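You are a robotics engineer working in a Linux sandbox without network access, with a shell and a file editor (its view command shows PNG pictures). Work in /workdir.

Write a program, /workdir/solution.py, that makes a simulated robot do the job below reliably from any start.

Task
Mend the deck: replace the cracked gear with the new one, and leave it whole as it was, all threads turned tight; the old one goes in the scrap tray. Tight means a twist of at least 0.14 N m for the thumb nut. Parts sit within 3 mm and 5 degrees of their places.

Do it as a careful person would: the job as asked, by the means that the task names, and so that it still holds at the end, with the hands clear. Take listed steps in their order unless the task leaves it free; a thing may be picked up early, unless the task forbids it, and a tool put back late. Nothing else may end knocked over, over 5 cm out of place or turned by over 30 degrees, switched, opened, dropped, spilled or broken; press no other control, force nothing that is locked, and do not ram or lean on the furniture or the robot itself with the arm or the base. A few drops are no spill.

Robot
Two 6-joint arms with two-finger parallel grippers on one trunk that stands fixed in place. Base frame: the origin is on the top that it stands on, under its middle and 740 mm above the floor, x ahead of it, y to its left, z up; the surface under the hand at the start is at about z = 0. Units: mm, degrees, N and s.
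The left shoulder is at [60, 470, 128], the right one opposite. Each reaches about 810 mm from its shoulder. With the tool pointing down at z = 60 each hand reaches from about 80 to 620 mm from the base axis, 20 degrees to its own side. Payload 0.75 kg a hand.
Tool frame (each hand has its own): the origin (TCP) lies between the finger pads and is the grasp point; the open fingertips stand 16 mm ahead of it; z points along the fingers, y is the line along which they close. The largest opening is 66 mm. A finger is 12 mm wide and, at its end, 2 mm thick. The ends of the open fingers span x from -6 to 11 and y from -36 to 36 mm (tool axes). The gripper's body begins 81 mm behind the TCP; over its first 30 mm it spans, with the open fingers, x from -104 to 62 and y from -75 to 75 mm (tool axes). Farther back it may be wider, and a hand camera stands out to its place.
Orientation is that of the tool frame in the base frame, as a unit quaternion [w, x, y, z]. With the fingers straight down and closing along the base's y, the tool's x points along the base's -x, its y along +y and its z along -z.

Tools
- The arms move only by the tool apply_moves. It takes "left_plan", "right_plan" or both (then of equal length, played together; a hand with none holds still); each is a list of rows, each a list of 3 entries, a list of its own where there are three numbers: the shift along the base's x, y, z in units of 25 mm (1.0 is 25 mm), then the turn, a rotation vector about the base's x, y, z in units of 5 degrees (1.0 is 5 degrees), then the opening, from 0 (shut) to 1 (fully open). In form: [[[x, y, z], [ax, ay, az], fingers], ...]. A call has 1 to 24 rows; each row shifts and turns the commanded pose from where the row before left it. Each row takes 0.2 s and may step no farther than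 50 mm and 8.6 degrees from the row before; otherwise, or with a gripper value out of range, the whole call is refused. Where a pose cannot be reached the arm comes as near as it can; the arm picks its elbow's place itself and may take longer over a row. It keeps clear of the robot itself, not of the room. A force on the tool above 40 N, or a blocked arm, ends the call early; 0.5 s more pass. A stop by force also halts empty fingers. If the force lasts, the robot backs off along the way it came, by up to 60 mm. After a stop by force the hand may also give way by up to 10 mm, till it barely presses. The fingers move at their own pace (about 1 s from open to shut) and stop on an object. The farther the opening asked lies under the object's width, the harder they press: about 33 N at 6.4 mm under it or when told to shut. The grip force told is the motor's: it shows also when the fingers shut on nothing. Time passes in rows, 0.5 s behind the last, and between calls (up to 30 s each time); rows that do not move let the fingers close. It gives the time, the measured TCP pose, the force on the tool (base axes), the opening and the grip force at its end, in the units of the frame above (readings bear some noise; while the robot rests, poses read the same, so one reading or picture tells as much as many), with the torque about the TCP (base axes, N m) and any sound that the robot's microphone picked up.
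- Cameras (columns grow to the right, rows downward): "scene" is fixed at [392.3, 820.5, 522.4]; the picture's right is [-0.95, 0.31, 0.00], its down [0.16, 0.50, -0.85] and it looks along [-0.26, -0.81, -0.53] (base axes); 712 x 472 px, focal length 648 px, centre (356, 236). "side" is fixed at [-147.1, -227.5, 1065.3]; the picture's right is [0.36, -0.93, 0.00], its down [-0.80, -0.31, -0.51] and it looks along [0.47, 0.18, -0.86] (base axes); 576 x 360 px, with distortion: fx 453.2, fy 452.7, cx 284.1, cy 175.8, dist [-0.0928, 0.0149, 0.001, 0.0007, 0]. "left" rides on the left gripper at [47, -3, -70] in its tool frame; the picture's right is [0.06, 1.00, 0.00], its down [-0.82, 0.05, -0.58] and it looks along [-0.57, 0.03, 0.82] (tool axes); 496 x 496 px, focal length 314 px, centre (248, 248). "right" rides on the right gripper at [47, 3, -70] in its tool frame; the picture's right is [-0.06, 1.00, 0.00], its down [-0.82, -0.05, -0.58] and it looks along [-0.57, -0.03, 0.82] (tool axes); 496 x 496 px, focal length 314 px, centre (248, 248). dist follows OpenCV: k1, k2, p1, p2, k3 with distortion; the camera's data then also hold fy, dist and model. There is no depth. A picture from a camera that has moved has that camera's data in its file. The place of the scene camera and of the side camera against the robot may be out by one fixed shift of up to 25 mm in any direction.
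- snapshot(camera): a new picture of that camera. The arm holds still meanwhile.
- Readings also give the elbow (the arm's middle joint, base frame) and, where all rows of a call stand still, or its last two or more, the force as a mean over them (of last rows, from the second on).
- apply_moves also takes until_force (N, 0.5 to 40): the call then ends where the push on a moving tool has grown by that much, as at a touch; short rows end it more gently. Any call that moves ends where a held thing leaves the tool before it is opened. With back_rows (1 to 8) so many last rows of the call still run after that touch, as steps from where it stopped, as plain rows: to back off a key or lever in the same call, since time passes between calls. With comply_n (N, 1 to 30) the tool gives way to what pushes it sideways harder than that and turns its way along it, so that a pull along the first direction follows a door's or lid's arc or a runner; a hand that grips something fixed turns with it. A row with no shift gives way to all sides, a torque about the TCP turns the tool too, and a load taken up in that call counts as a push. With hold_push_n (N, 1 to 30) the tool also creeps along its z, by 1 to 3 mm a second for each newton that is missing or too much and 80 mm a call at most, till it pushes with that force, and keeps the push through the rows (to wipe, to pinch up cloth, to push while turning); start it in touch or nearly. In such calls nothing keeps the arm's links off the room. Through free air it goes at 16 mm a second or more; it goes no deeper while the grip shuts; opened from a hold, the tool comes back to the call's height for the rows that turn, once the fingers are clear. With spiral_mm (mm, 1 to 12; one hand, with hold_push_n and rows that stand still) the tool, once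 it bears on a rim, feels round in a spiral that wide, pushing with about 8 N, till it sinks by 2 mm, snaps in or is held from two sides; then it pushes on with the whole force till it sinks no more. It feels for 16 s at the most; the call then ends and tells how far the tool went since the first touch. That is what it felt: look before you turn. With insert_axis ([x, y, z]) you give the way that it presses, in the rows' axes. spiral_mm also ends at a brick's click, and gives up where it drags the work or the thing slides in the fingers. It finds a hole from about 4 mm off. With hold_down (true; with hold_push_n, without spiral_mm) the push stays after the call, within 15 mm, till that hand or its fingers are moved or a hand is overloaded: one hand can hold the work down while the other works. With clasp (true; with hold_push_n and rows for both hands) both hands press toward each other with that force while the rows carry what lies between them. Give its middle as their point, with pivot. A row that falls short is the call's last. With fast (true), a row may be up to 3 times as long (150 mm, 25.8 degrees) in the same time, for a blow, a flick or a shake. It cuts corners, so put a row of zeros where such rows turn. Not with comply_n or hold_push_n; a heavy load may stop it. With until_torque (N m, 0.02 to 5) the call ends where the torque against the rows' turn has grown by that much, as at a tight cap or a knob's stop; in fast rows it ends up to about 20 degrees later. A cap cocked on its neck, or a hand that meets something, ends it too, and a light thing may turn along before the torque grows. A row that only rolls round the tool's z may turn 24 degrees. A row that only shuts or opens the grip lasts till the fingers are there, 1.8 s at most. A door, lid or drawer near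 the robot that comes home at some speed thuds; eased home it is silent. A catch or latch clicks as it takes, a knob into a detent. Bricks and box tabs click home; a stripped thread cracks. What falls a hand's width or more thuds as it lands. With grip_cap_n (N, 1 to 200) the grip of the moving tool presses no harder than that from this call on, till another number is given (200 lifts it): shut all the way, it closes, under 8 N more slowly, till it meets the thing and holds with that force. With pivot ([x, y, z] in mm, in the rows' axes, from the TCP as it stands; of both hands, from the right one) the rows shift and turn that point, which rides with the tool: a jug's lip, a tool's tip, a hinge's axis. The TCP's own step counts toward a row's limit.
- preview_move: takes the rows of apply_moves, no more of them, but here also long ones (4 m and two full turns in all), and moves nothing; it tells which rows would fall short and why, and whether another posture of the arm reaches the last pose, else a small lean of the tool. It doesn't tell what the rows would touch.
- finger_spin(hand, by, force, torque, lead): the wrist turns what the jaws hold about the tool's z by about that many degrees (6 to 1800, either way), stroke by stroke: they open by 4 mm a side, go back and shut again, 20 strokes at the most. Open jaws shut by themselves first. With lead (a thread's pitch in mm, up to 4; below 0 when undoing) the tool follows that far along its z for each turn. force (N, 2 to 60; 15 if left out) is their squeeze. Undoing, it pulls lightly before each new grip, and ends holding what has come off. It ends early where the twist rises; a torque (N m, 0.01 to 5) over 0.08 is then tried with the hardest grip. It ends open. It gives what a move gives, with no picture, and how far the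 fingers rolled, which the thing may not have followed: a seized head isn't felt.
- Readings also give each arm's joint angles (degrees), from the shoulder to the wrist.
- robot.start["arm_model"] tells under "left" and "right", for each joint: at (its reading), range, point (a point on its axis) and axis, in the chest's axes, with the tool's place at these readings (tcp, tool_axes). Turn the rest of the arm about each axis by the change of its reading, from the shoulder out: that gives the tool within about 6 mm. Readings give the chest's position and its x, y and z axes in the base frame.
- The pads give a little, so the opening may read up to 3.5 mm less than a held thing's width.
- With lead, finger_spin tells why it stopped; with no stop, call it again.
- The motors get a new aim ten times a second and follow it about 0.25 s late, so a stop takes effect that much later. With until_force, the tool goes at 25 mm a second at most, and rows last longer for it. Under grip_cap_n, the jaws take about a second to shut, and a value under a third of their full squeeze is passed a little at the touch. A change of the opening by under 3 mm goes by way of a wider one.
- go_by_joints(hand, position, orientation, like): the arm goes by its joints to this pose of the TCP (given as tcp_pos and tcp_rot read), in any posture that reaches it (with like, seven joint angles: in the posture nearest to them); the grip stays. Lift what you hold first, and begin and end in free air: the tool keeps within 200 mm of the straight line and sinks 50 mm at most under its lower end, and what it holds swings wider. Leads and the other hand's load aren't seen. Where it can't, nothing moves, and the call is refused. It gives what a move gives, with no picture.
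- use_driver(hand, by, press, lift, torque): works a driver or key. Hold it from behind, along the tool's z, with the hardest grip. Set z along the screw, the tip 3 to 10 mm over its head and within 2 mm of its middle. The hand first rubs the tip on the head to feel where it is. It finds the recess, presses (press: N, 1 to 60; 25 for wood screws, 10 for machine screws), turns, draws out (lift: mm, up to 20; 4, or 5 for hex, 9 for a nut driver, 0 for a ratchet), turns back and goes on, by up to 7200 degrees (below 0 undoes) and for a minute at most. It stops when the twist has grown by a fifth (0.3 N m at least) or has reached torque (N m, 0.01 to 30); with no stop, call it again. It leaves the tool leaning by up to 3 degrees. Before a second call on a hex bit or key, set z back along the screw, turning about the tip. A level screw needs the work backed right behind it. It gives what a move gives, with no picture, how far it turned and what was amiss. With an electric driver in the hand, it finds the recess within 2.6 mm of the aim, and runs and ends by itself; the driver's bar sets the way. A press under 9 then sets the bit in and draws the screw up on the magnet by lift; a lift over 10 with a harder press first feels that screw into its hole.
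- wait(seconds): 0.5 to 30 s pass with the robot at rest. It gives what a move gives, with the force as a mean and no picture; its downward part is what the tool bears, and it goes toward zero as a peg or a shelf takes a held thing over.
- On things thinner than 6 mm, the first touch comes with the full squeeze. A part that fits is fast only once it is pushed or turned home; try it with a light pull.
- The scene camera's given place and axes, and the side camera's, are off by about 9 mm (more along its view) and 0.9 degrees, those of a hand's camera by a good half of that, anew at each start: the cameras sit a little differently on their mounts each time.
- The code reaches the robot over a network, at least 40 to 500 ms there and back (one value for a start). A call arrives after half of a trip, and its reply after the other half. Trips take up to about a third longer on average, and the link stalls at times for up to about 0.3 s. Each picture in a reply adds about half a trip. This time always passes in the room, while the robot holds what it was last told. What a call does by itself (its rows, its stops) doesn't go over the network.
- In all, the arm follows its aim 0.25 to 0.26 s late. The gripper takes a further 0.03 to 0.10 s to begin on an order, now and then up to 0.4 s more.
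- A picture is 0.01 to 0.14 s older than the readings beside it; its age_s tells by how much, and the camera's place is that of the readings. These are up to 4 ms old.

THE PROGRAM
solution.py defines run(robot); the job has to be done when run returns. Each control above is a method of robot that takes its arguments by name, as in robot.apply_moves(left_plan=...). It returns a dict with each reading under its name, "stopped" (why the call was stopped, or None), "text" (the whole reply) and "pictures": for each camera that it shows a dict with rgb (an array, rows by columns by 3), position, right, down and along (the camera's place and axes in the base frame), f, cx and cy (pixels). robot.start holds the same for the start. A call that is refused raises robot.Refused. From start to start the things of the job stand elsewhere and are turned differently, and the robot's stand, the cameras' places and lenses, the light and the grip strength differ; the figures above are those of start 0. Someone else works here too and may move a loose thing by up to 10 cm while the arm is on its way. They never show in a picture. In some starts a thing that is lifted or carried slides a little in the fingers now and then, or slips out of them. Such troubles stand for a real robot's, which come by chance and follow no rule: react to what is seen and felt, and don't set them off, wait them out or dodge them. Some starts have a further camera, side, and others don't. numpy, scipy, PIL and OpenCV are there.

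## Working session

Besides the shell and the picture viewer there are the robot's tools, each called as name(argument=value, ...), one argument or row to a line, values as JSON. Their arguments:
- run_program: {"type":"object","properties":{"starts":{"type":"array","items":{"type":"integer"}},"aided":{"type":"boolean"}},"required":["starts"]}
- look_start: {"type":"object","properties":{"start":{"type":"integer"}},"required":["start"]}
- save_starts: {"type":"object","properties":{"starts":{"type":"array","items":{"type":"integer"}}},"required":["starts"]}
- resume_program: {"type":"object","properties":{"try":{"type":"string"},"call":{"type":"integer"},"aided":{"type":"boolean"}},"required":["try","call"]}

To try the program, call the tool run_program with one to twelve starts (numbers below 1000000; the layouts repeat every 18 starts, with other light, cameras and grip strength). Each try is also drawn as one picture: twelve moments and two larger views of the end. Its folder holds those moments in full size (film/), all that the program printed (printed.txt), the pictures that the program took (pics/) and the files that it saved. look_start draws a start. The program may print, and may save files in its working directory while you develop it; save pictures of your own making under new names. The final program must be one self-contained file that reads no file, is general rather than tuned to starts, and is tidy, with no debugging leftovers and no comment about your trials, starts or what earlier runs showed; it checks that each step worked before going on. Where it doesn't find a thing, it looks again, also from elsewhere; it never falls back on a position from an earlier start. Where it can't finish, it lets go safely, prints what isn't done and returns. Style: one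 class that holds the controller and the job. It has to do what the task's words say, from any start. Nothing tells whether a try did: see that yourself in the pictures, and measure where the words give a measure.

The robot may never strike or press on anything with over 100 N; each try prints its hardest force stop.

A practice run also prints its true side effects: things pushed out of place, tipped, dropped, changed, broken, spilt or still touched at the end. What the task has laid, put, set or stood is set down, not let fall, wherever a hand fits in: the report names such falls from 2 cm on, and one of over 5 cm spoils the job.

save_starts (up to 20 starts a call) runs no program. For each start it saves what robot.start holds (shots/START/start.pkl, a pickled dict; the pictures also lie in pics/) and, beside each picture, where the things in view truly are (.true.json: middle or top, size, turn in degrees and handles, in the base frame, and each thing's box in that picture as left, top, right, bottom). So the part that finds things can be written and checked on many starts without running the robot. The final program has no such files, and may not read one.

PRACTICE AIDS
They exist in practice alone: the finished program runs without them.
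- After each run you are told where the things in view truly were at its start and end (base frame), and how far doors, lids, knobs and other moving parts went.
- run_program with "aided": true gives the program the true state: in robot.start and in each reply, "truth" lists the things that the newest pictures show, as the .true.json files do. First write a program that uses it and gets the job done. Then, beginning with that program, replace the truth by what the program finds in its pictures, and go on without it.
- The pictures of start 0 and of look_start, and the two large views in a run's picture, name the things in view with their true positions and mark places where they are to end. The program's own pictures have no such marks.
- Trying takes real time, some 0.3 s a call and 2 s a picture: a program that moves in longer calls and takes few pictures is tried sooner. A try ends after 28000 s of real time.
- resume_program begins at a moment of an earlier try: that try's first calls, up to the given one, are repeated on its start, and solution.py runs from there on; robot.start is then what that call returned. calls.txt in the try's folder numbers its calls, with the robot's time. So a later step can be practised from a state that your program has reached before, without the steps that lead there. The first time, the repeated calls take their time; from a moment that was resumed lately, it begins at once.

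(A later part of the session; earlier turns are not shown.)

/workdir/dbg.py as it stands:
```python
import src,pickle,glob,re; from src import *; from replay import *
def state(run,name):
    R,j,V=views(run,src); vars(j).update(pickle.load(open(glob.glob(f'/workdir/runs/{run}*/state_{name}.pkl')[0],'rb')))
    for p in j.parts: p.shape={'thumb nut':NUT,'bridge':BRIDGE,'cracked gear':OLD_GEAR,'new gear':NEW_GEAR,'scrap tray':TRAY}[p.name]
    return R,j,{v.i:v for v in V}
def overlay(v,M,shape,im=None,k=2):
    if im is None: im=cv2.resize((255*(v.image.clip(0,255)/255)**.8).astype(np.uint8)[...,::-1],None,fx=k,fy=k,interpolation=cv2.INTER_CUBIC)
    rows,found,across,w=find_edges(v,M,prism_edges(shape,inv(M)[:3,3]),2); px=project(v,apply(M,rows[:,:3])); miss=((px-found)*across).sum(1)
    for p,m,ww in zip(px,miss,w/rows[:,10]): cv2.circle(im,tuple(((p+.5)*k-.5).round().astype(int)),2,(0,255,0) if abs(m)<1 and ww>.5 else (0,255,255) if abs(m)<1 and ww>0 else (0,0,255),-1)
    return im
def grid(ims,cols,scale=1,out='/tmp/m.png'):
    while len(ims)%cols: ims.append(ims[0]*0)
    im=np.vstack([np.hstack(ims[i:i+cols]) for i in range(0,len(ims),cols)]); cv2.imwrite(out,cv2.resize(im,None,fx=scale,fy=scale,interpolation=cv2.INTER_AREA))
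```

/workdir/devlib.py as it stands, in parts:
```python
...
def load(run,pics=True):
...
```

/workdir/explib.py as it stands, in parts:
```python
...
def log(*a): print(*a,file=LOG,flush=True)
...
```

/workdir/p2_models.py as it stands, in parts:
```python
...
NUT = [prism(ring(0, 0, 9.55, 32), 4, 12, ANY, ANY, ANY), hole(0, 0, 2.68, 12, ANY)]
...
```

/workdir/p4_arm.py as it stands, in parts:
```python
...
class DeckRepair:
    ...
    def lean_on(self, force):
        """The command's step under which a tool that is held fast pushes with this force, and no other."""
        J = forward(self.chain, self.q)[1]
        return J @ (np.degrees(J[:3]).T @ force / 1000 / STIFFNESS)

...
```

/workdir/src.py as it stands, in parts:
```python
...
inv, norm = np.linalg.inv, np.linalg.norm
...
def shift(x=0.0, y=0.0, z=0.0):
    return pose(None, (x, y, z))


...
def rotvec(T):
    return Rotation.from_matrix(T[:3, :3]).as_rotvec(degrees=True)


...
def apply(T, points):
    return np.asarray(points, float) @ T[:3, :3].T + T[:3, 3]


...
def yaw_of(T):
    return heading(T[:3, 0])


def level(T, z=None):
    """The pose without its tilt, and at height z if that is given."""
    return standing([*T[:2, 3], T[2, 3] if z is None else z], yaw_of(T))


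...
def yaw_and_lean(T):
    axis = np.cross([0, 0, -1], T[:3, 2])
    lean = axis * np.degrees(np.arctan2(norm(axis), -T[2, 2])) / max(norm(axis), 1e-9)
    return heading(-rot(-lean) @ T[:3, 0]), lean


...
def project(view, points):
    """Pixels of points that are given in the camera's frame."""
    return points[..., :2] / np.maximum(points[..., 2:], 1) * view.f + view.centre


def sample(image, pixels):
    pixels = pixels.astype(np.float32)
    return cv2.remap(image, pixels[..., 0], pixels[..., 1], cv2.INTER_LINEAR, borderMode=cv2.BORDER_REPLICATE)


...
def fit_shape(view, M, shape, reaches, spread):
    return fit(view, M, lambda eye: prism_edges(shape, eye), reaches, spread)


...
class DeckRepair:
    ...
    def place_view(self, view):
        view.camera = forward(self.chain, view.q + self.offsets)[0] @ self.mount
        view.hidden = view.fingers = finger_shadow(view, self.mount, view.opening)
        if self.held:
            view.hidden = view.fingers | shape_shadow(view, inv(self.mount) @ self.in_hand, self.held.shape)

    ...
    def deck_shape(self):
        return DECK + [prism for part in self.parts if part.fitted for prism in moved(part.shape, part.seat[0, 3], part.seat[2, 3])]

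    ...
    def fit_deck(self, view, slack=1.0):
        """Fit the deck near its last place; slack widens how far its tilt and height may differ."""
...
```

```bash
cd /workdir; for s in 0 1 7 10 14; do echo "-- $s"; grep "^TRIAL" runs/021_start$s/trace.txt | sed 's/TRIAL //; s/  */ /g' | cut -c1-220; done; for s in 0 14; do grep "^   step" runs/021_start$s/trace.txt | sed 's/  */ /g' | cut -c1-60 | paste - -; done
```

```text
-- 0
thumb r155 (0, 0, 0) 0 from [ 0.33 0.33 70.03 59.74] to [-1.26 -0.17 65.84] seen [-1.06 -0.99 65.77] F [0.5, 1.5, 11.8] hand [ -1.99 -19.18 0.6 ] [ -2.22 -19.13 0.06] True
thumb r153 (0, 0, 0) 70 from [-0.06 -0.25 68.7 59.97] to [-0.53 0.48 63.36] seen [ 0.25 -0.99 65.81] F [0.0, 0.9, 6.7] hand [ -2.06 -19.39 -0.34] [ -3.25 -17.13 -0.04] True
thumb r154 (0.8, 0, 0) 70 from [ 0.52 -0.39 69.76 59.65] to [-0.14 -0.17 63.68] seen [ 0.49 -1.15 65.92] F [-2.5, 4.4, 10.9] hand [ -3.43 -17.13 0.93] [ -4.17 -14.97 1.07] True
thumb r153 (0, 0.8, 0) 70 from [-0.89 0.42 69.11 59.74] to [-0.67 0.63 64.16] seen [ 0.5 -1.12 65.9 ] F [-2.2, 6.3, 10.4] hand [ -4.08 -15.07 0.97] [ -5.56 -13.48 1.48] True
thumb r153 (0, -0.8, 0) 0 from [-0.73 -1.13 69.7 60.03] to [-1.36 -1.28 65.79] seen [-0.94 -1.15 65.72] F [-1.3, 5.0, 17.5] hand [ -5.57 -13.49 1.03] [ -5.55 -13.55 0.44] True
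thumb r151 (-1.5, 0, 0) 70 from [-2.34 -1.19 70.07 60.37] to [-0.33 -0.33 63.35] seen [ 0.53 -1.15 65.89] F [-1.7, 5.1, 9.4] hand [ -5.38 -13.61 -0.18] [ -6.41 -11.19 1.32] True
thumb r152 (0, -1.5, 0) 70 from [-0.1 -1.6 69.46 59.25] to [-0.35 -1.85 65.66] seen [-0.47 -1.44 66.07] F [1.3, -4.2, -7.8] hand [ -6.29 -11.28 1. ] [ -6.29 -11.21 0.33] True
bridge r203 (0, 0, 0) 0 from [-0.12 -0.22 69.14 -0.13] to [-1.65 0.03 61.85] seen [-1.28 -0.28 61.83] F [0.9, -3.5, 1.0] hand [ -0.05 -18.47 -0.03] [ -0.02 -18.47 -0.05] True
bridge r203 (0, 0, 0) 0 from [-0.22 0.24 69.76 -0.01] to [-1.49 0.13 62.64] seen [-1.29 -0.4 62.39] F [0.0, -4.0, 1.8] hand [ -0.06 -18.47 -0.07] [ -0.02 -18.51 -0.1 ] True
bridge r204 (0.8, 0, 0) 0 from [ 0.74 -0.38 70.12 0.26] to [-1.91 0.55 60.91] seen [-1.23 0.11 60.81] F [-0.2, -1.6, 0.6] hand [ -0. -18.51 -0.09] [ 0.03 -18.56 -0.11] True
bridge r203 (0, 0.8, 0) 0 from [-0.78 0.24 70.04 0.1 ] to [-1.58 0.57 62.19] seen [-1.31 -0.02 62.02] F [0.3, -2.3, 0.7] hand [ -0.01 -18.47 -0.03] [ -0.01 -18.5 -0.07] True
bridge r203 (0, 0, 1) 0 from [ 0.36 -0.3 70.09 1.14] to [-1.77 0.21 61.97] seen [-1.31 -0.19 61.72] F [1.3, -3.5, 2.2] hand [ -0.03 -18.48 -0.06] [ -0.05 -18.51 0.38] True
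bridge r202 (-1.5, 0, 0) 0 from [-1.77 0.22 68.53 -0.04] to [-1.68 -0.08 63.71] seen [-1.27 -0.21 63.58] F [1.3, -4.7, 2.2] hand [ -0.12 -18.49 0.35] [ -0.04 -18.49 0.27] True
bridge r203 (0, -1.5, 0) 0 from [ 0.05 -1.7 70.01 -0.3 ] to [ 0.86 -1.71 66.81] seen [ 2.14 -2.09 66.54] F [0.6, -1.6, 17.2] hand [ -0.12 -18.44 0.26] [ -0.09 -18.51 0.55] True
-- 1
thumb r338 (0, 0, 0) 0 from [-0.3 0.2 69.74 59.96] to [-0.44 -0.31 65.18] seen [-0.46 -0.76 65.08] F [-0.4, 2.0, 11.7] hand [ -1.4 -17.86 0.85] [ -1.79 -17.84 0.61] True
thumb r337 (0, 0, 0) 70 from [ 0.74 -0.18 69.27 59.76] to [-0.76 1. 63.56] seen [ 0.84 -0.87 65.24] F [0.1, 3.7, 10.5] hand [ -1.74 -17.85 0.02] [ -4.22 -15.79 1.27] True
thumb r337 (0.8, 0, 0) 70 from [ 0.93 0.5 69.88 59.29] to [-0.73 1.16 62.11] seen [ 0.82 -0.86 65.23] F [-1.6, 9.3, 12.8] hand [ -4. -15.98 0.89] [ -6.52 -12.87 1.49] True
thumb r337 (0, 0.8, 0) 70 from [ 0.93 1.58 70.2 59.08] to [ 3.02 7.45 63.45] seen [ 3.7 7.62 63.49] F [1.3, 5.9, 14.3] hand [ -6.37 -12.9 0.95] [ -6.5 -12.67 4.52] True
thumb r334 (0, -0.8, 0) 0 from [-0.28 -0.91 69.56 58.3 ] to [-0.15 -0.81 65.53] seen [-0.44 -0.9 65.34] F [-0.5, 2.5, 15.2] hand [ -6.72 -12.23 5.06] [ -6.74 -12.41 0.88] True
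thumb r332 (-1.5, 0, 0) 70 from [-2. 0.07 69.13 57.79] to [-0.66 0.65 63.01] seen [ 0.89 -0.94 65.36] F [-1.6, 10.4, 13.9] hand [ -6.66 -12.5 0.43] [-8.68 -9.8 2.17] True
thumb r333 (0, -1.5, 0) 70 from [ 0.39 -1.28 68.6 57.42] to [-2.4 10.98 62.47] seen [-4.95 13.42 62.07] F [0.6, -0.3, -0.1] hand [-8.32 -9.88 1.04] [-8.32 -9.88 1.04] False
bridge r381 (0, 0, 0) 0 from [ 1.4 0.26 72.9 0.06] to [ 2.38 -1.69 66.11] seen [-2.19 0.22 66.32] F [-0.2, -2.1, 0.3] hand [ 0.05 -17.61 0.03] [ 0.05 -17.61 0.03] False
-- 7
thumb r374 (0, 0, 0) 0 from [ 0.16 -0.21 70.43 59.86] to [-0.66 -1.02 65.94] seen [-0.76 -1.45 65.69] F [-1.4, 1.8, 16.9] hand [ -2.07 -19.49 0.76] [ -2.36 -19.51 0.82] True
thumb r374 (0, 0, 0) 70 from [ 0.21 -0.07 69.13 60.06] to [ 0.92 -1.25 63.45] seen [ 1.29 -1.62 66.69] F [-0.6, 1.1, 10.5] hand [ -2.4 -19.45 0.81] [ -3.07 -16.15 0.48] True
thumb r375 (0.8, 0, 0) 70 from [ 0.52 -1.08 69.15 60. ] to [ 1.7 -1.72 63.49] seen [ 1.23 -1.58 66.52] F [-0.3, 0.9, 8.2] hand [ -2.88 -16.54 1.29] [ -2.77 -13.2 0.19] True
thumb r374 (0, 0.8, 0) 70 from [-0.2 0.78 69.82 60.14] to [ 0.77 -0.97 63.45] seen [ 1.15 -1.51 66.3 ] F [-1.4, 0.5, 11.8] hand [ -2.68 -13.5 1.11] [ -3.04 -10.58 0.28] True
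thumb r374 (0, -0.8, 0) 0 from [ 0.21 -1.49 69.16 60.15] to [-0.67 -1.3 66.09] seen [-0.96 -2.12 66.35] F [-1.1, 4.0, 15.9] hand [ -3.08 -10.82 1.45] [ -3.52 -10.74 1.61] True
thumb r372 (-1.5, 0, 0) 70 from [-1.63 -0.25 69.65 60.48] to [ 1.28 -1.84 64.26] seen [ 1.29 -1.54 66.46] F [1.2, -0.4, 10.3] hand [ -3.38 -10.89 1.55] [-2.94 -8.56 -0.2 ] True
thumb r373 (0, -1.5, 0) 70 from [ 0.4 -1.63 69.84 60.53] to [ 5.93 -7.64 66.49] seen [ 5.95 -7.42 66.42] F [1.3, -4.4, 12.7] hand [-3.21 -8.62 1.73] [-3.21 -8.62 1.73] False
-- 10
thumb r219 (0, 0, 0) 0 from [-0.25 -0.22 69.93 59.95] to [-0.82 -0.27 65.38] seen [-0.74 -1.39 65.61] F [-1.1, 1.3, 13.2] hand [ -0.34 -19.27 0.26] [ -0.54 -19.23 0.94] True
thumb r217 (0, 0, 0) 70 from [ 0.18 -0.33 69.21 60. ] to [ 2.83 -3.81 65.06] seen [ 3.6 -4.24 65.14] F [1.5, -3.9, 6.0] hand [ -0.49 -19.28 0.66] [ -0.49 -19.28 0.66] False
thumb r214 (0.8, 0, 0) 70 from [ 0.38 0.13 68.97 59.97] to [ 1.24 -8.32 68.07] seen [ 2.63 -9.15 68.24] F [0.8, -0.9, 0.2] hand [ 5.47 -15.82 -23.95] [ 5.47 -15.82 -23.95] False
-- 14
thumb r379 (0, 0, 0) 0 from [-1.21 -0.55 68.58 59.9 ] to [-0.64 -0.6 65.71] seen [-0.61 -1.04 65.85] F [-0.2, 1.9, 13.8] hand [ -0.97 -18.22 1.18] [ -1.23 -18.18 0.97] True
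thumb r378 (0, 0, 0) 70 from [ 0.27 0.15 69.96 59.95] to [ 0.63 -0.55 63.52] seen [ 1.2 -0.94 65.92] F [-0.2, 0.8, 12.0] hand [ -1.2 -18.18 0.84] [ -1.5 -15.63 1.32] True
thumb r379 (0.8, 0, 0) 70 from [ 0.19 0.05 68.76 60. ] to [-0.79 1.29 64.1 ] seen [ 1.19 -0.97 65.91] F [-0.2, 1.9, 11.7] hand [ -1.38 -15.7 0.98] [ -3.82 -13.8 1.6 ] True
thumb r378 (0, 0.8, 0) 70 from [ 0.28 1.04 69.1 59.94] to [ 3.27 3.96 68.41] seen [ 3.83 4.27 68.55] F [-0.6, 2.2, 18.8] hand [ -3.61 -14.01 1.34] [ -3.53 -13.87 2.14] True
thumb r378 (0, -0.8, 0) 0 from [-0.15 -0.62 70.14 60.16] to [-1.09 -1.56 66.04] seen [-0.6 -1.42 65.86] F [0.5, -0.3, 6.6] hand [ -3.47 -13.73 1.74] [ -3.57 -13.79 1.41] True
thumb r377 (-1.5, 0, 0) 70 from [-1.47 0.11 68.56 59.86] to [-0.08 -0.27 64.7 ] seen [ 1.11 -0.84 65.81] F [0.0, 1.7, 11.2] hand [ -3.52 -13.83 1.43] [ -4.27 -12.47 1.19] True
thumb r377 (0, -1.5, 0) 70 from [-0.11 -1.34 69.24 60.41] to [ 0.38 -0.68 63.37] seen [ 1.26 -0.94 65.86] F [-1.2, 4.2, 14.0] hand [ -4.24 -12.51 1.38] [-5.38 -9.84 1.84] True
bridge r425 (0, 0, 0) 0 from [ 0.61 -0.2 69.3 0.2 ] to [-0.55 0.16 57.58] seen [-1.03 -0.08 57.03] F [2.8, -6.6, 1.8] hand [ -0.04 -17.14 0.43] [ -0.09 -17.28 0.98] True
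bridge r425 (0, 0, 0) 0 from [-0.79 -0.01 69.29 0.08] to [-0.63 0.41 57.84] seen [-0.92 -0.08 57.74] F [3.2, -5.4, 3.9] hand [ -0.11 -17.23 1.04] [ 0.05 -17.26 -0.02] True
bridge r425 (0.8, 0, 0) 0 from [ 0.39 0.18 70.08 0.26] to [-0.53 0.28 57.46] seen [-0.98 -0.08 57.41] F [2.6, -3.7, 1.7] hand [ 0.06 -17.2 0.05] [ 0.04 -17.22 -0.02] True
bridge r424 (0, 0.8, 0) 0 from [-0.54 0.81 69.61 0.21] to [-0.57 0.28 56.69] seen [-1. -0.02 56.59] F [2.3, -4.9, 2.5] hand [ 0.06 -17.18 0.11] [ 0.07 -17.23 -0.12] True
bridge r423 (0, 0, 1) 0 from [ 0.18 -0.38 69.38 0.92] to [-0.25 0.15 57.95] seen [-0.93 -0.14 57.43] F [3.0, -5.6, 2.6] hand [ 0.02 -17.14 -0.05] [ -0.31 -17.43 4.53] True
bridge r421 (-1.5, 0, 0) 0 from [-1.25 -0.15 69.8 0.14] to [-0.65 0.31 58.07] seen [-1. -0.02 58.13] F [2.9, -6.2, 4.0] hand [ -0.3 -17.46 4.48] [ -0.32 -17.51 4.74] True
bridge r420 (0, -1.5, 0) 0 from [ 0.05 -1.46 68.94 -0.22] to [-0.54 -0.03 59.42] seen [-1.01 -0.03 59.46] F [4.1, -4.9, 2.2] hand [ -0.33 -17.47 4.83] [ -0.31 -17.5 4.57] True
 step [-52.04 -0.11 68.84] F[-0.4, 1.1, 1.7] Tz-0.01 w18.7	 step [-52.16 -0.18 68.68] F[0.0, -1.2, 0.7] Tz-0.01 w18.7
 step [-52.06 -0.03 67.64] F[-0.6, -0.3, 1.3] Tz-0.04 w18.7	 step [-52.84 -0.28 66.74] F[0.4, 0.3, 0.7] Tz-0.02 w18.7
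 step [-53.21 -0.18 65.9 ] F[-0.2, -1.7, 0.6] Tz-0.01 w18.7	 step [-53.21 -0.18 65.9 ] F[-0.1, -1.1, 6.4] Tz0.04 w18.7
 step [-53.22 -0.18 65.83] F[0.3, 0.5, 10.0] Tz0.0 w18.7	 step [-53.26 -0.17 65.84] F[0.5, 1.5, 11.8] Tz0.0 w18.7
 step [ 0.31 -0.08 67.69] F[0.2, -1.3, -0.1] Tz-0.01 w17.3	 step [-0.06 0.1 67.36] F[-0.1, -1.3, -0.1] Tz-0.01 w17.3
 step [-0.86 0.09 66.37] F[1.1, -1.4, 0.1] Tz-0.04 w17.3	 step [-1.78 0.28 65.14] F[-1.0, 0.1, 1.2] Tz-0.01 w17.3
 step [-1.73 0.37 63.99] F[0.0, -3.1, 1.4] Tz-0.03 w17.3	 step [-1.76 0.3 63.21] F[-0.3, -1.6, 0.6] Tz-0.02 w17.3
 step [-1.86 0.2 62.84] F[0.7, -4.2, 1.0] Tz-0.04 w17.3	 step [-1.65 0.03 61.85] F[0.9, -3.5, 1.0] Tz-0.01 w17.3
 step [-53.19 -0.55 68.35] F[-0.8, -0.2, 0.6] Tz0.01 w18.8	 step [-52.35 -0.43 67.36] F[1.2, 0.1, 0.6] Tz0.01 w18.9
 step [-52.45 -0.4 66.87] F[0.3, 0.4, 1.2] Tz0.01 w18.9	 step [-52.67 -0.6 65.69] F[-0.7, 1.8, 8.5] Tz0.0 w18.9
 step [-52.66 -0.65 65.68] F[-0.5, 0.7, 8.3] Tz0.03 w18.9	 step [-52.69 -0.6 65.67] F[-1.5, 2.3, 8.5] Tz-0.01 w18.9
 step [-52.58 -0.67 65.69] F[-1.3, 0.5, 12.3] Tz0.01 w18.9	 step [-52.64 -0.6 65.71] F[-0.2, 1.9, 13.8] Tz-0.01 w18.9
 step [ 0.75 -0.21 69.11] F[-1.0, -0.4, -0.1] Tz0.0 w17.2	 step [ 0.99 -0. 68.64] F[0.4, -0.8, 1.3] Tz0.01 w17.2
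 step [-0.11 -0.17 66.93] F[0.2, -1.1, 0.1] Tz-0.02 w17.2	 step [-0.46 -0.19 65.31] F[-0.4, 0.7, 2.1] Tz-0.07 w17.2
 step [-0.56 0.29 64.8 ] F[0.6, -2.5, 4.1] Tz-0.04 w17.2	 step [-0.57 0.49 61.9 ] F[1.8, -2.8, 2.8] Tz-0.06 w17.2
 step [-0.47 0.19 59.3 ] F[1.7, -4.5, 1.5] Tz-0.04 w17.2	 step [-0.55 0.16 57.58] F[2.8, -6.6, 1.8] Tz-0.07 w17.2
```

```bash
cd /workdir
for s in 7 14; do grep -B16 "checkpoint off0" runs/021_start$s/trace.txt | grep "locate\|see_held\|set_fingers\|settle" | cut -c1-170; done; python3 - <<'E'
import devlib
for s in (7,14):
    L=devlib.load(f'021_start{s}',False); o=[]
    for i,(n,kw,r) in enumerate(L[:110]):
        if 'left_tcp_pos' in r: z=r['left_tcp_pos'][2]; w=r['left_gripper_width']
        if n=='snapshot':
            t=[t for t in r['truth'] if t['name']=='thumb nut']
            if t and i>22: o.append((i,z,w,[(x['centre'][2],x['yaw']) for x in t][0]))
    print(o[:17]); print(t[0])
E
```

```text
  44 t116 locate view thumb nut [198.1  122.14  63.4    0.01   0.03 -63.61] [6] -> [198.95 122.04  64.72   0.02   0.02 -63.61] 
  47 t124 locate view thumb nut [197.99 122.02  64.41   0.26   0.03 -63.64] [6] -> [197.25 121.54  65.49   0.26   0.04 -63.64] 
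  51 t131 settle [197.99 122.01  84.49  26.39] 0.70 -> True n4 miss [-0.51 -0.41 -0.55  0.07  0.08 -0.14]
  52 t132 set_fingers 0 -> None [198.46 122.48  84.94]F[0.5, -0.5, 0.1] Tz0.0 w18.9 g32.8
  53 t132 see_held view -> True [ -1.96   0.01 -19.55   0.1    0.15   0.  ]
  55 t134 see_held view -> True [ -2.04   0.03 -19.54   0.08   0.64   0.  ]
  44 t110 locate view thumb nut [214.51 124.96  63.95  -0.16   0.03 -81.8 ] [6] -> [215.84 125.12  65.79  -0.15   0.03 -81.8 ] 
  47 t117 locate view thumb nut [213.85 123.93  65.63   0.04  -0.09 -81.34] [6] -> [213.9  123.78  65.2    0.03  -0.08 -81.34] 
  50 t122 settle [213.85 123.93  84.2    8.2 ] 0.70 -> True n3 miss [ 0.04 -0.11 -0.08 -0.13  0.15 -0.16]
  51 t123 set_fingers 0 -> None [213.72 124.24  84.04]F[0.5, -2.1, 2.1] Tz-0.01 w18.8 g32.9
  52 t123 see_held view -> True [ -0.65   0.08 -18.69  -0.06   0.85  -0.  ]
  54 t124 see_held view -> True [ -0.87   0.05 -18.49  -0.05   1.31  -0.  ]
[(23, 132.8, 65.9, (65.0, -63.0)), (25, 110.9, 28.0, (65.0, -63.0)), (27, 85.0, 28.0, (65.0, -63.0)), (31, 77.4, 27.8, (66.0, 44.0)), (37, 80.6, 27.5, (68.0, -107.0)), (44, 80.5, 27.5, (70.0, 107.0)), (47, 82.5, 27.5, (70.0, 107.0)), (53, 83.6, 18.9, (70.0, 107.0)), (55, 88.6, 18.9, (75.0, 107.0)), (57, 89.1, 18.9, (76.0, 107.0)), (59, 93.4, 18.9, (80.0, 76.0)), (73, 83.8, 18.9, (70.0, 77.0)), (76, 85.8, 18.9, (72.0, 77.0)), (78, 89.6, 18.9, (76.0, 77.0)), (87, 81.5, 18.9, (70.0, 104.0)), (90, 85.1, 18.9, (74.0, 36.0)), (92, 88.2, 18.9, (77.0, 35.0))]
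{'name': 'thumb nut', 'centre': [202.0, 125.0, 78.0], 'size': [20.0, 20.0, 12.0], 'yaw': -4.0, 'tilt': 1, 'foot_top_z': [71.0, 84.0]}
[(23, 134.6, 66.0, (65.0, -80.0)), (25, 115.1, 28.0, (65.0, -80.0)), (27, 88.2, 28.0, (65.0, -80.0)), (34, 83.3, 27.8, (66.0, 25.0)), (39, 84.6, 27.7, (68.0, -124.0)), (44, 84.8, 27.8, (70.0, 86.0)), (47, 85.8, 27.8, (70.0, 86.0)), (52, 85.8, 18.8, (70.0, 87.0)), (54, 90.2, 18.8, (75.0, 86.0)), (56, 90.7, 18.8, (75.0, 86.0)), (58, 95.2, 18.8, (79.0, 57.0)), (75, 85.6, 18.9, (70.0, 58.0)), (78, 86.8, 18.9, (71.0, 58.0)), (80, 92.0, 18.9, (76.0, 58.0)), (88, 83.3, 18.9, (70.0, 89.0)), (91, 85.8, 18.9, (73.0, 20.0)), (93, 90.8, 18.9, (77.0, 20.0))]
{'name': 'thumb nut', 'centre': [223.0, 131.0, 77.0], 'size': [20.0, 20.0, 12.0], 'yaw': -24.0, 'tilt': 0, 'foot_top_z': [71.0, 83.0]}
```

```bash
cd /workdir && cat > an31.py <<'E'
from dbg import *
ims=[]
for run,keys in (('021_start7',(27,47,53)),('021_start14',(27,47,52))):
    R,j,V=state(run,'off0'); j.held=None
    for k in keys:
        v=V[k]; j.place_view(v); j.nuts[0].fitted=False; f=j.fit_deck(v); z=59 if k<30 else 63.8
        im=overlay(v,f.M,j.deck_shape()); im=overlay(v,f.M@shift(-52,0,z),NUT,im); ims.append(im[:760,100:900])
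        g=fit_shape(v,f.M@shift(-52,0,z),NUT,(10,6,4,3,2),(.1,.1,.1,3,3,.05)); D=v.camera@f.M
        print(run,k,'q%.2f n%d'%(f.quality,f.count),np.r_[D[2,3],rotvec(level(D)@inv(D))[:2]],'nut q%.2f'%g.quality,(inv(f.M)@g.M)[:3,3],'hand yaw %.0f'%(yaw_and_lean(v.camera@inv(j.mount))[0]-yaw_of(D)),f.error)
grid(ims,3,.7)
E
python3 an31.py
```

```text
021_start7 27 q0.84 n131 [ 0.07  0.06 -0.06] nut q0.72 [-51.88  -0.22  59.01] hand yaw 237 [0.06 0.07 0.04 0.05 0.05 0.09]
021_start7 47 q0.85 n105 [-0.14 -0.13  0.09] nut q0.58 [-51.77   0.32  63.81] hand yaw 90 [0.07 0.08 0.04 0.05 0.06 0.1 ]
021_start7 53 q0.84 n94 [-0.18 -0.08  0.05] nut q0.53 [-51.86   0.26  63.81] hand yaw 90 [0.07 0.08 0.05 0.05 0.06 0.1 ]
021_start14 27 q0.72 n84 [ 0.13 -0.02 -0.01] nut q0.57 [-52.36   0.19  59.01] hand yaw 258 [0.08 0.07 0.06 0.05 0.08 0.11]
021_start14 47 q0.77 n115 [-0.04  0.05 -0.04] nut q0.60 [-51.8    0.87  63.81] hand yaw 89 [0.06 0.07 0.04 0.04 0.04 0.08]
021_start14 52 q0.73 n95 [-0.11  0.06 -0.05] nut q0.65 [-52.18   0.8   63.81] hand yaw 90 [0.06 0.08 0.04 0.05 0.05 0.08]
```

View /tmp/m.png

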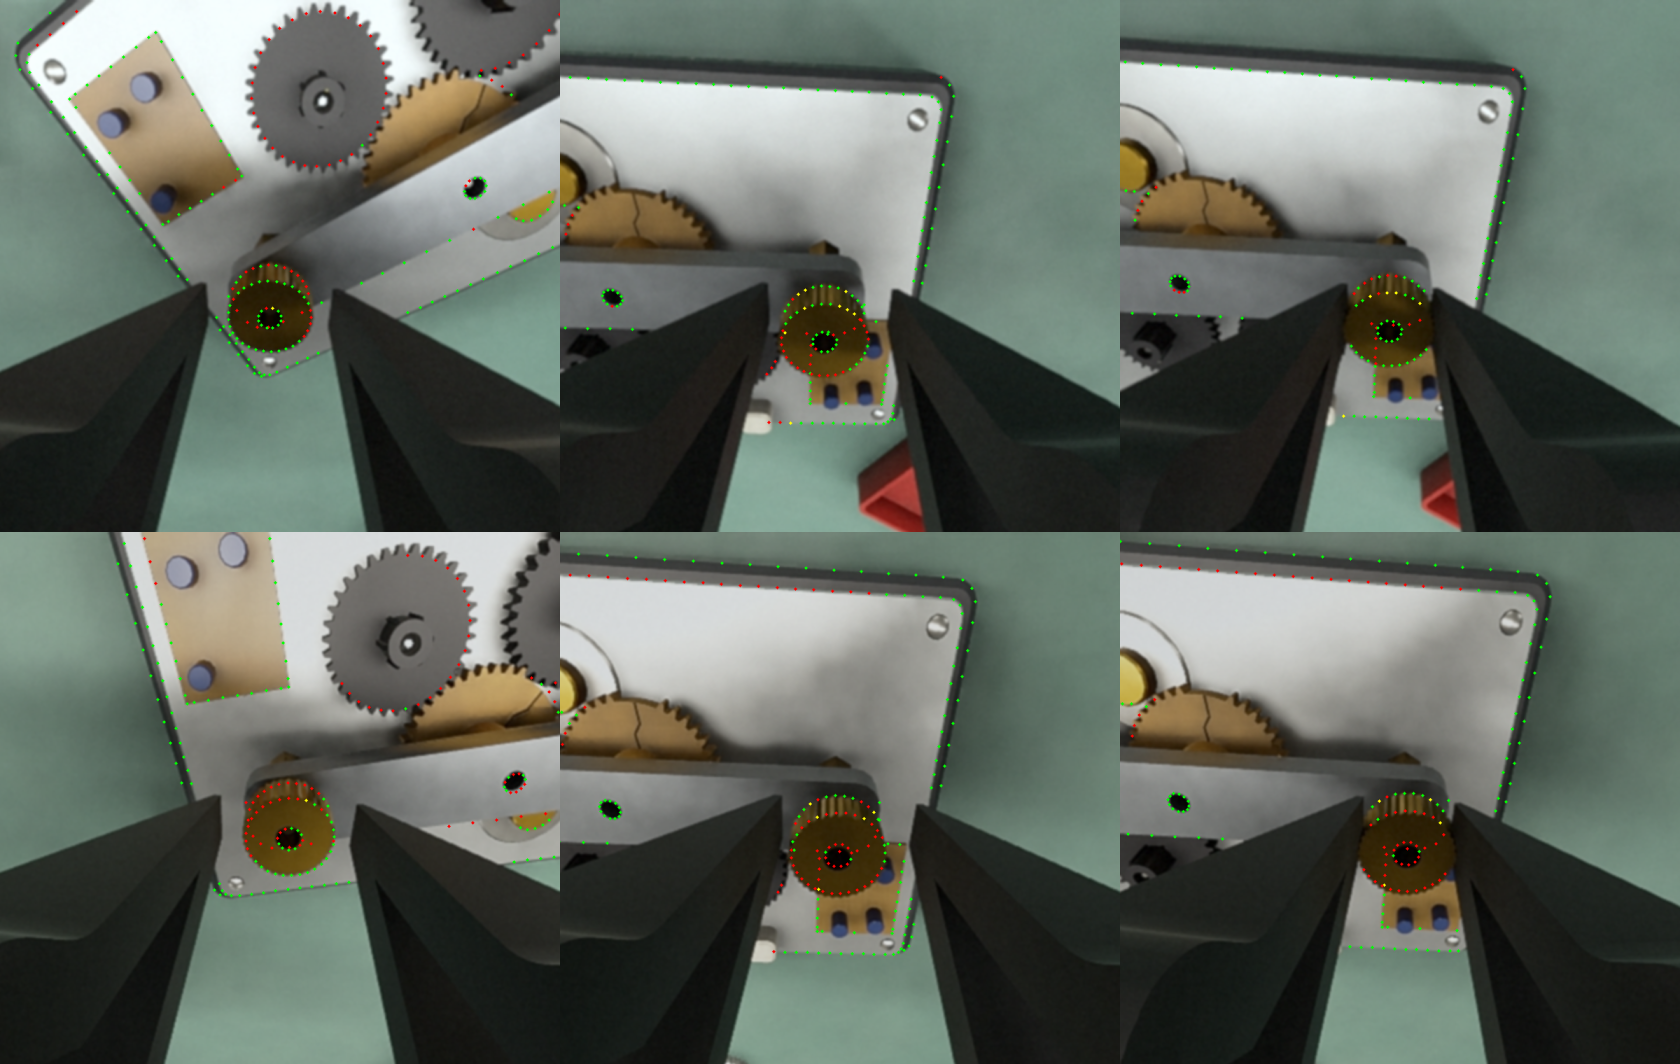

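```bash
cd /workdir && cat > an32.py <<'E'
from dbg import *
ims=[]
for run,k in (('021_start7',47),('021_start14',47),('021_start0',None),('021_start1',None),('021_start10',None)):
    R,j,V=state(run,'off0'); j.held=None
    n=j.base_calls; ks=[i for i in sorted(V) if i<=n]; k=ks[-3]
    v=V[k]; j.place_view(v); j.nuts[0].fitted=False; f=j.fit_deck(v)
    # profile across the -y edge, at plate height
    xs=np.linspace(-60,20,40); ys=np.arange(-52,-40,.25)
    P=np.dstack([*np.meshgrid(xs,ys),np.full((len(ys),len(xs)),28.9)])
    prof=sample(v.image,project(v,apply(f.M,P))).mean(1)
    print(run,'eye',inv(f.M)[:3,3],'q%.2f'%f.quality,[t['size'] for t in R.log[k][2]['truth'] if t['name']=='tape deck']); print('  ',' '.join('%d'%x for x in prof[::2,1]))
    c=project(v,apply(f.M,[-70,-42,28])).astype(int); im=R.log[k][2]['pictures']['left']['rgb'][max(0,c[1]-30):max(0,c[1]-30)+70,c[0]-70:c[0]+70,::-1]
    ims.append(cv2.resize((255*(im/255)**.7).astype(np.uint8),(700,350),interpolation=cv2.INTER_CUBIC))
print('  ',' '.join('%.1f'%y for y in ys[::2]))
grid(ims,2)
E
python3 an32.py
```

```text
021_start7 eye [-50.02 -54.96 155.36] q0.85 [[170.0, 124.0, 67.0]]
   94 91 87 83 80 70 51 38 31 31 32 53 70 70 69 72 129 215 228 227 226 225 224 223
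021_start14 eye [-47.93 -46.14 152.02] q0.77 [[170.0, 124.0, 67.0]]
   106 104 103 100 97 91 82 75 62 41 41 41 64 82 81 81 97 164 206 206 206 206 205 205
021_start0 eye [-58.81 -41.09 141.04] q0.82 [[170.0, 124.0, 67.0]]
   84 84 83 83 83 83 83 83 83 83 83 84 95 95 95 101 157 241 249 249 249 248 248 247
021_start1 eye [-47.93 -46.14 152.02] q0.77 [[170.0, 124.0, 67.0]]
   106 104 103 100 97 91 82 75 62 41 41 41 64 82 81 81 97 164 206 206 206 206 205 205
021_start10 eye [-45.18 -42.89 153.54] q0.81 [[170.0, 124.0, 67.0]]
   68 68 68 68 68 68 68 68 51 40 40 46 75 78 78 85 147 236 242 241 240 240 239 238
   -52.0 -51.5 -51.0 -50.5 -50.0 -49.5 -49.0 -48.5 -48.0 -47.5 -47.0 -46.5 -46.0 -45.5 -45.0 -44.5 -44.0 -43.5 -43.0 -42.5 -42.0 -41.5 -41.0 -40.5
```

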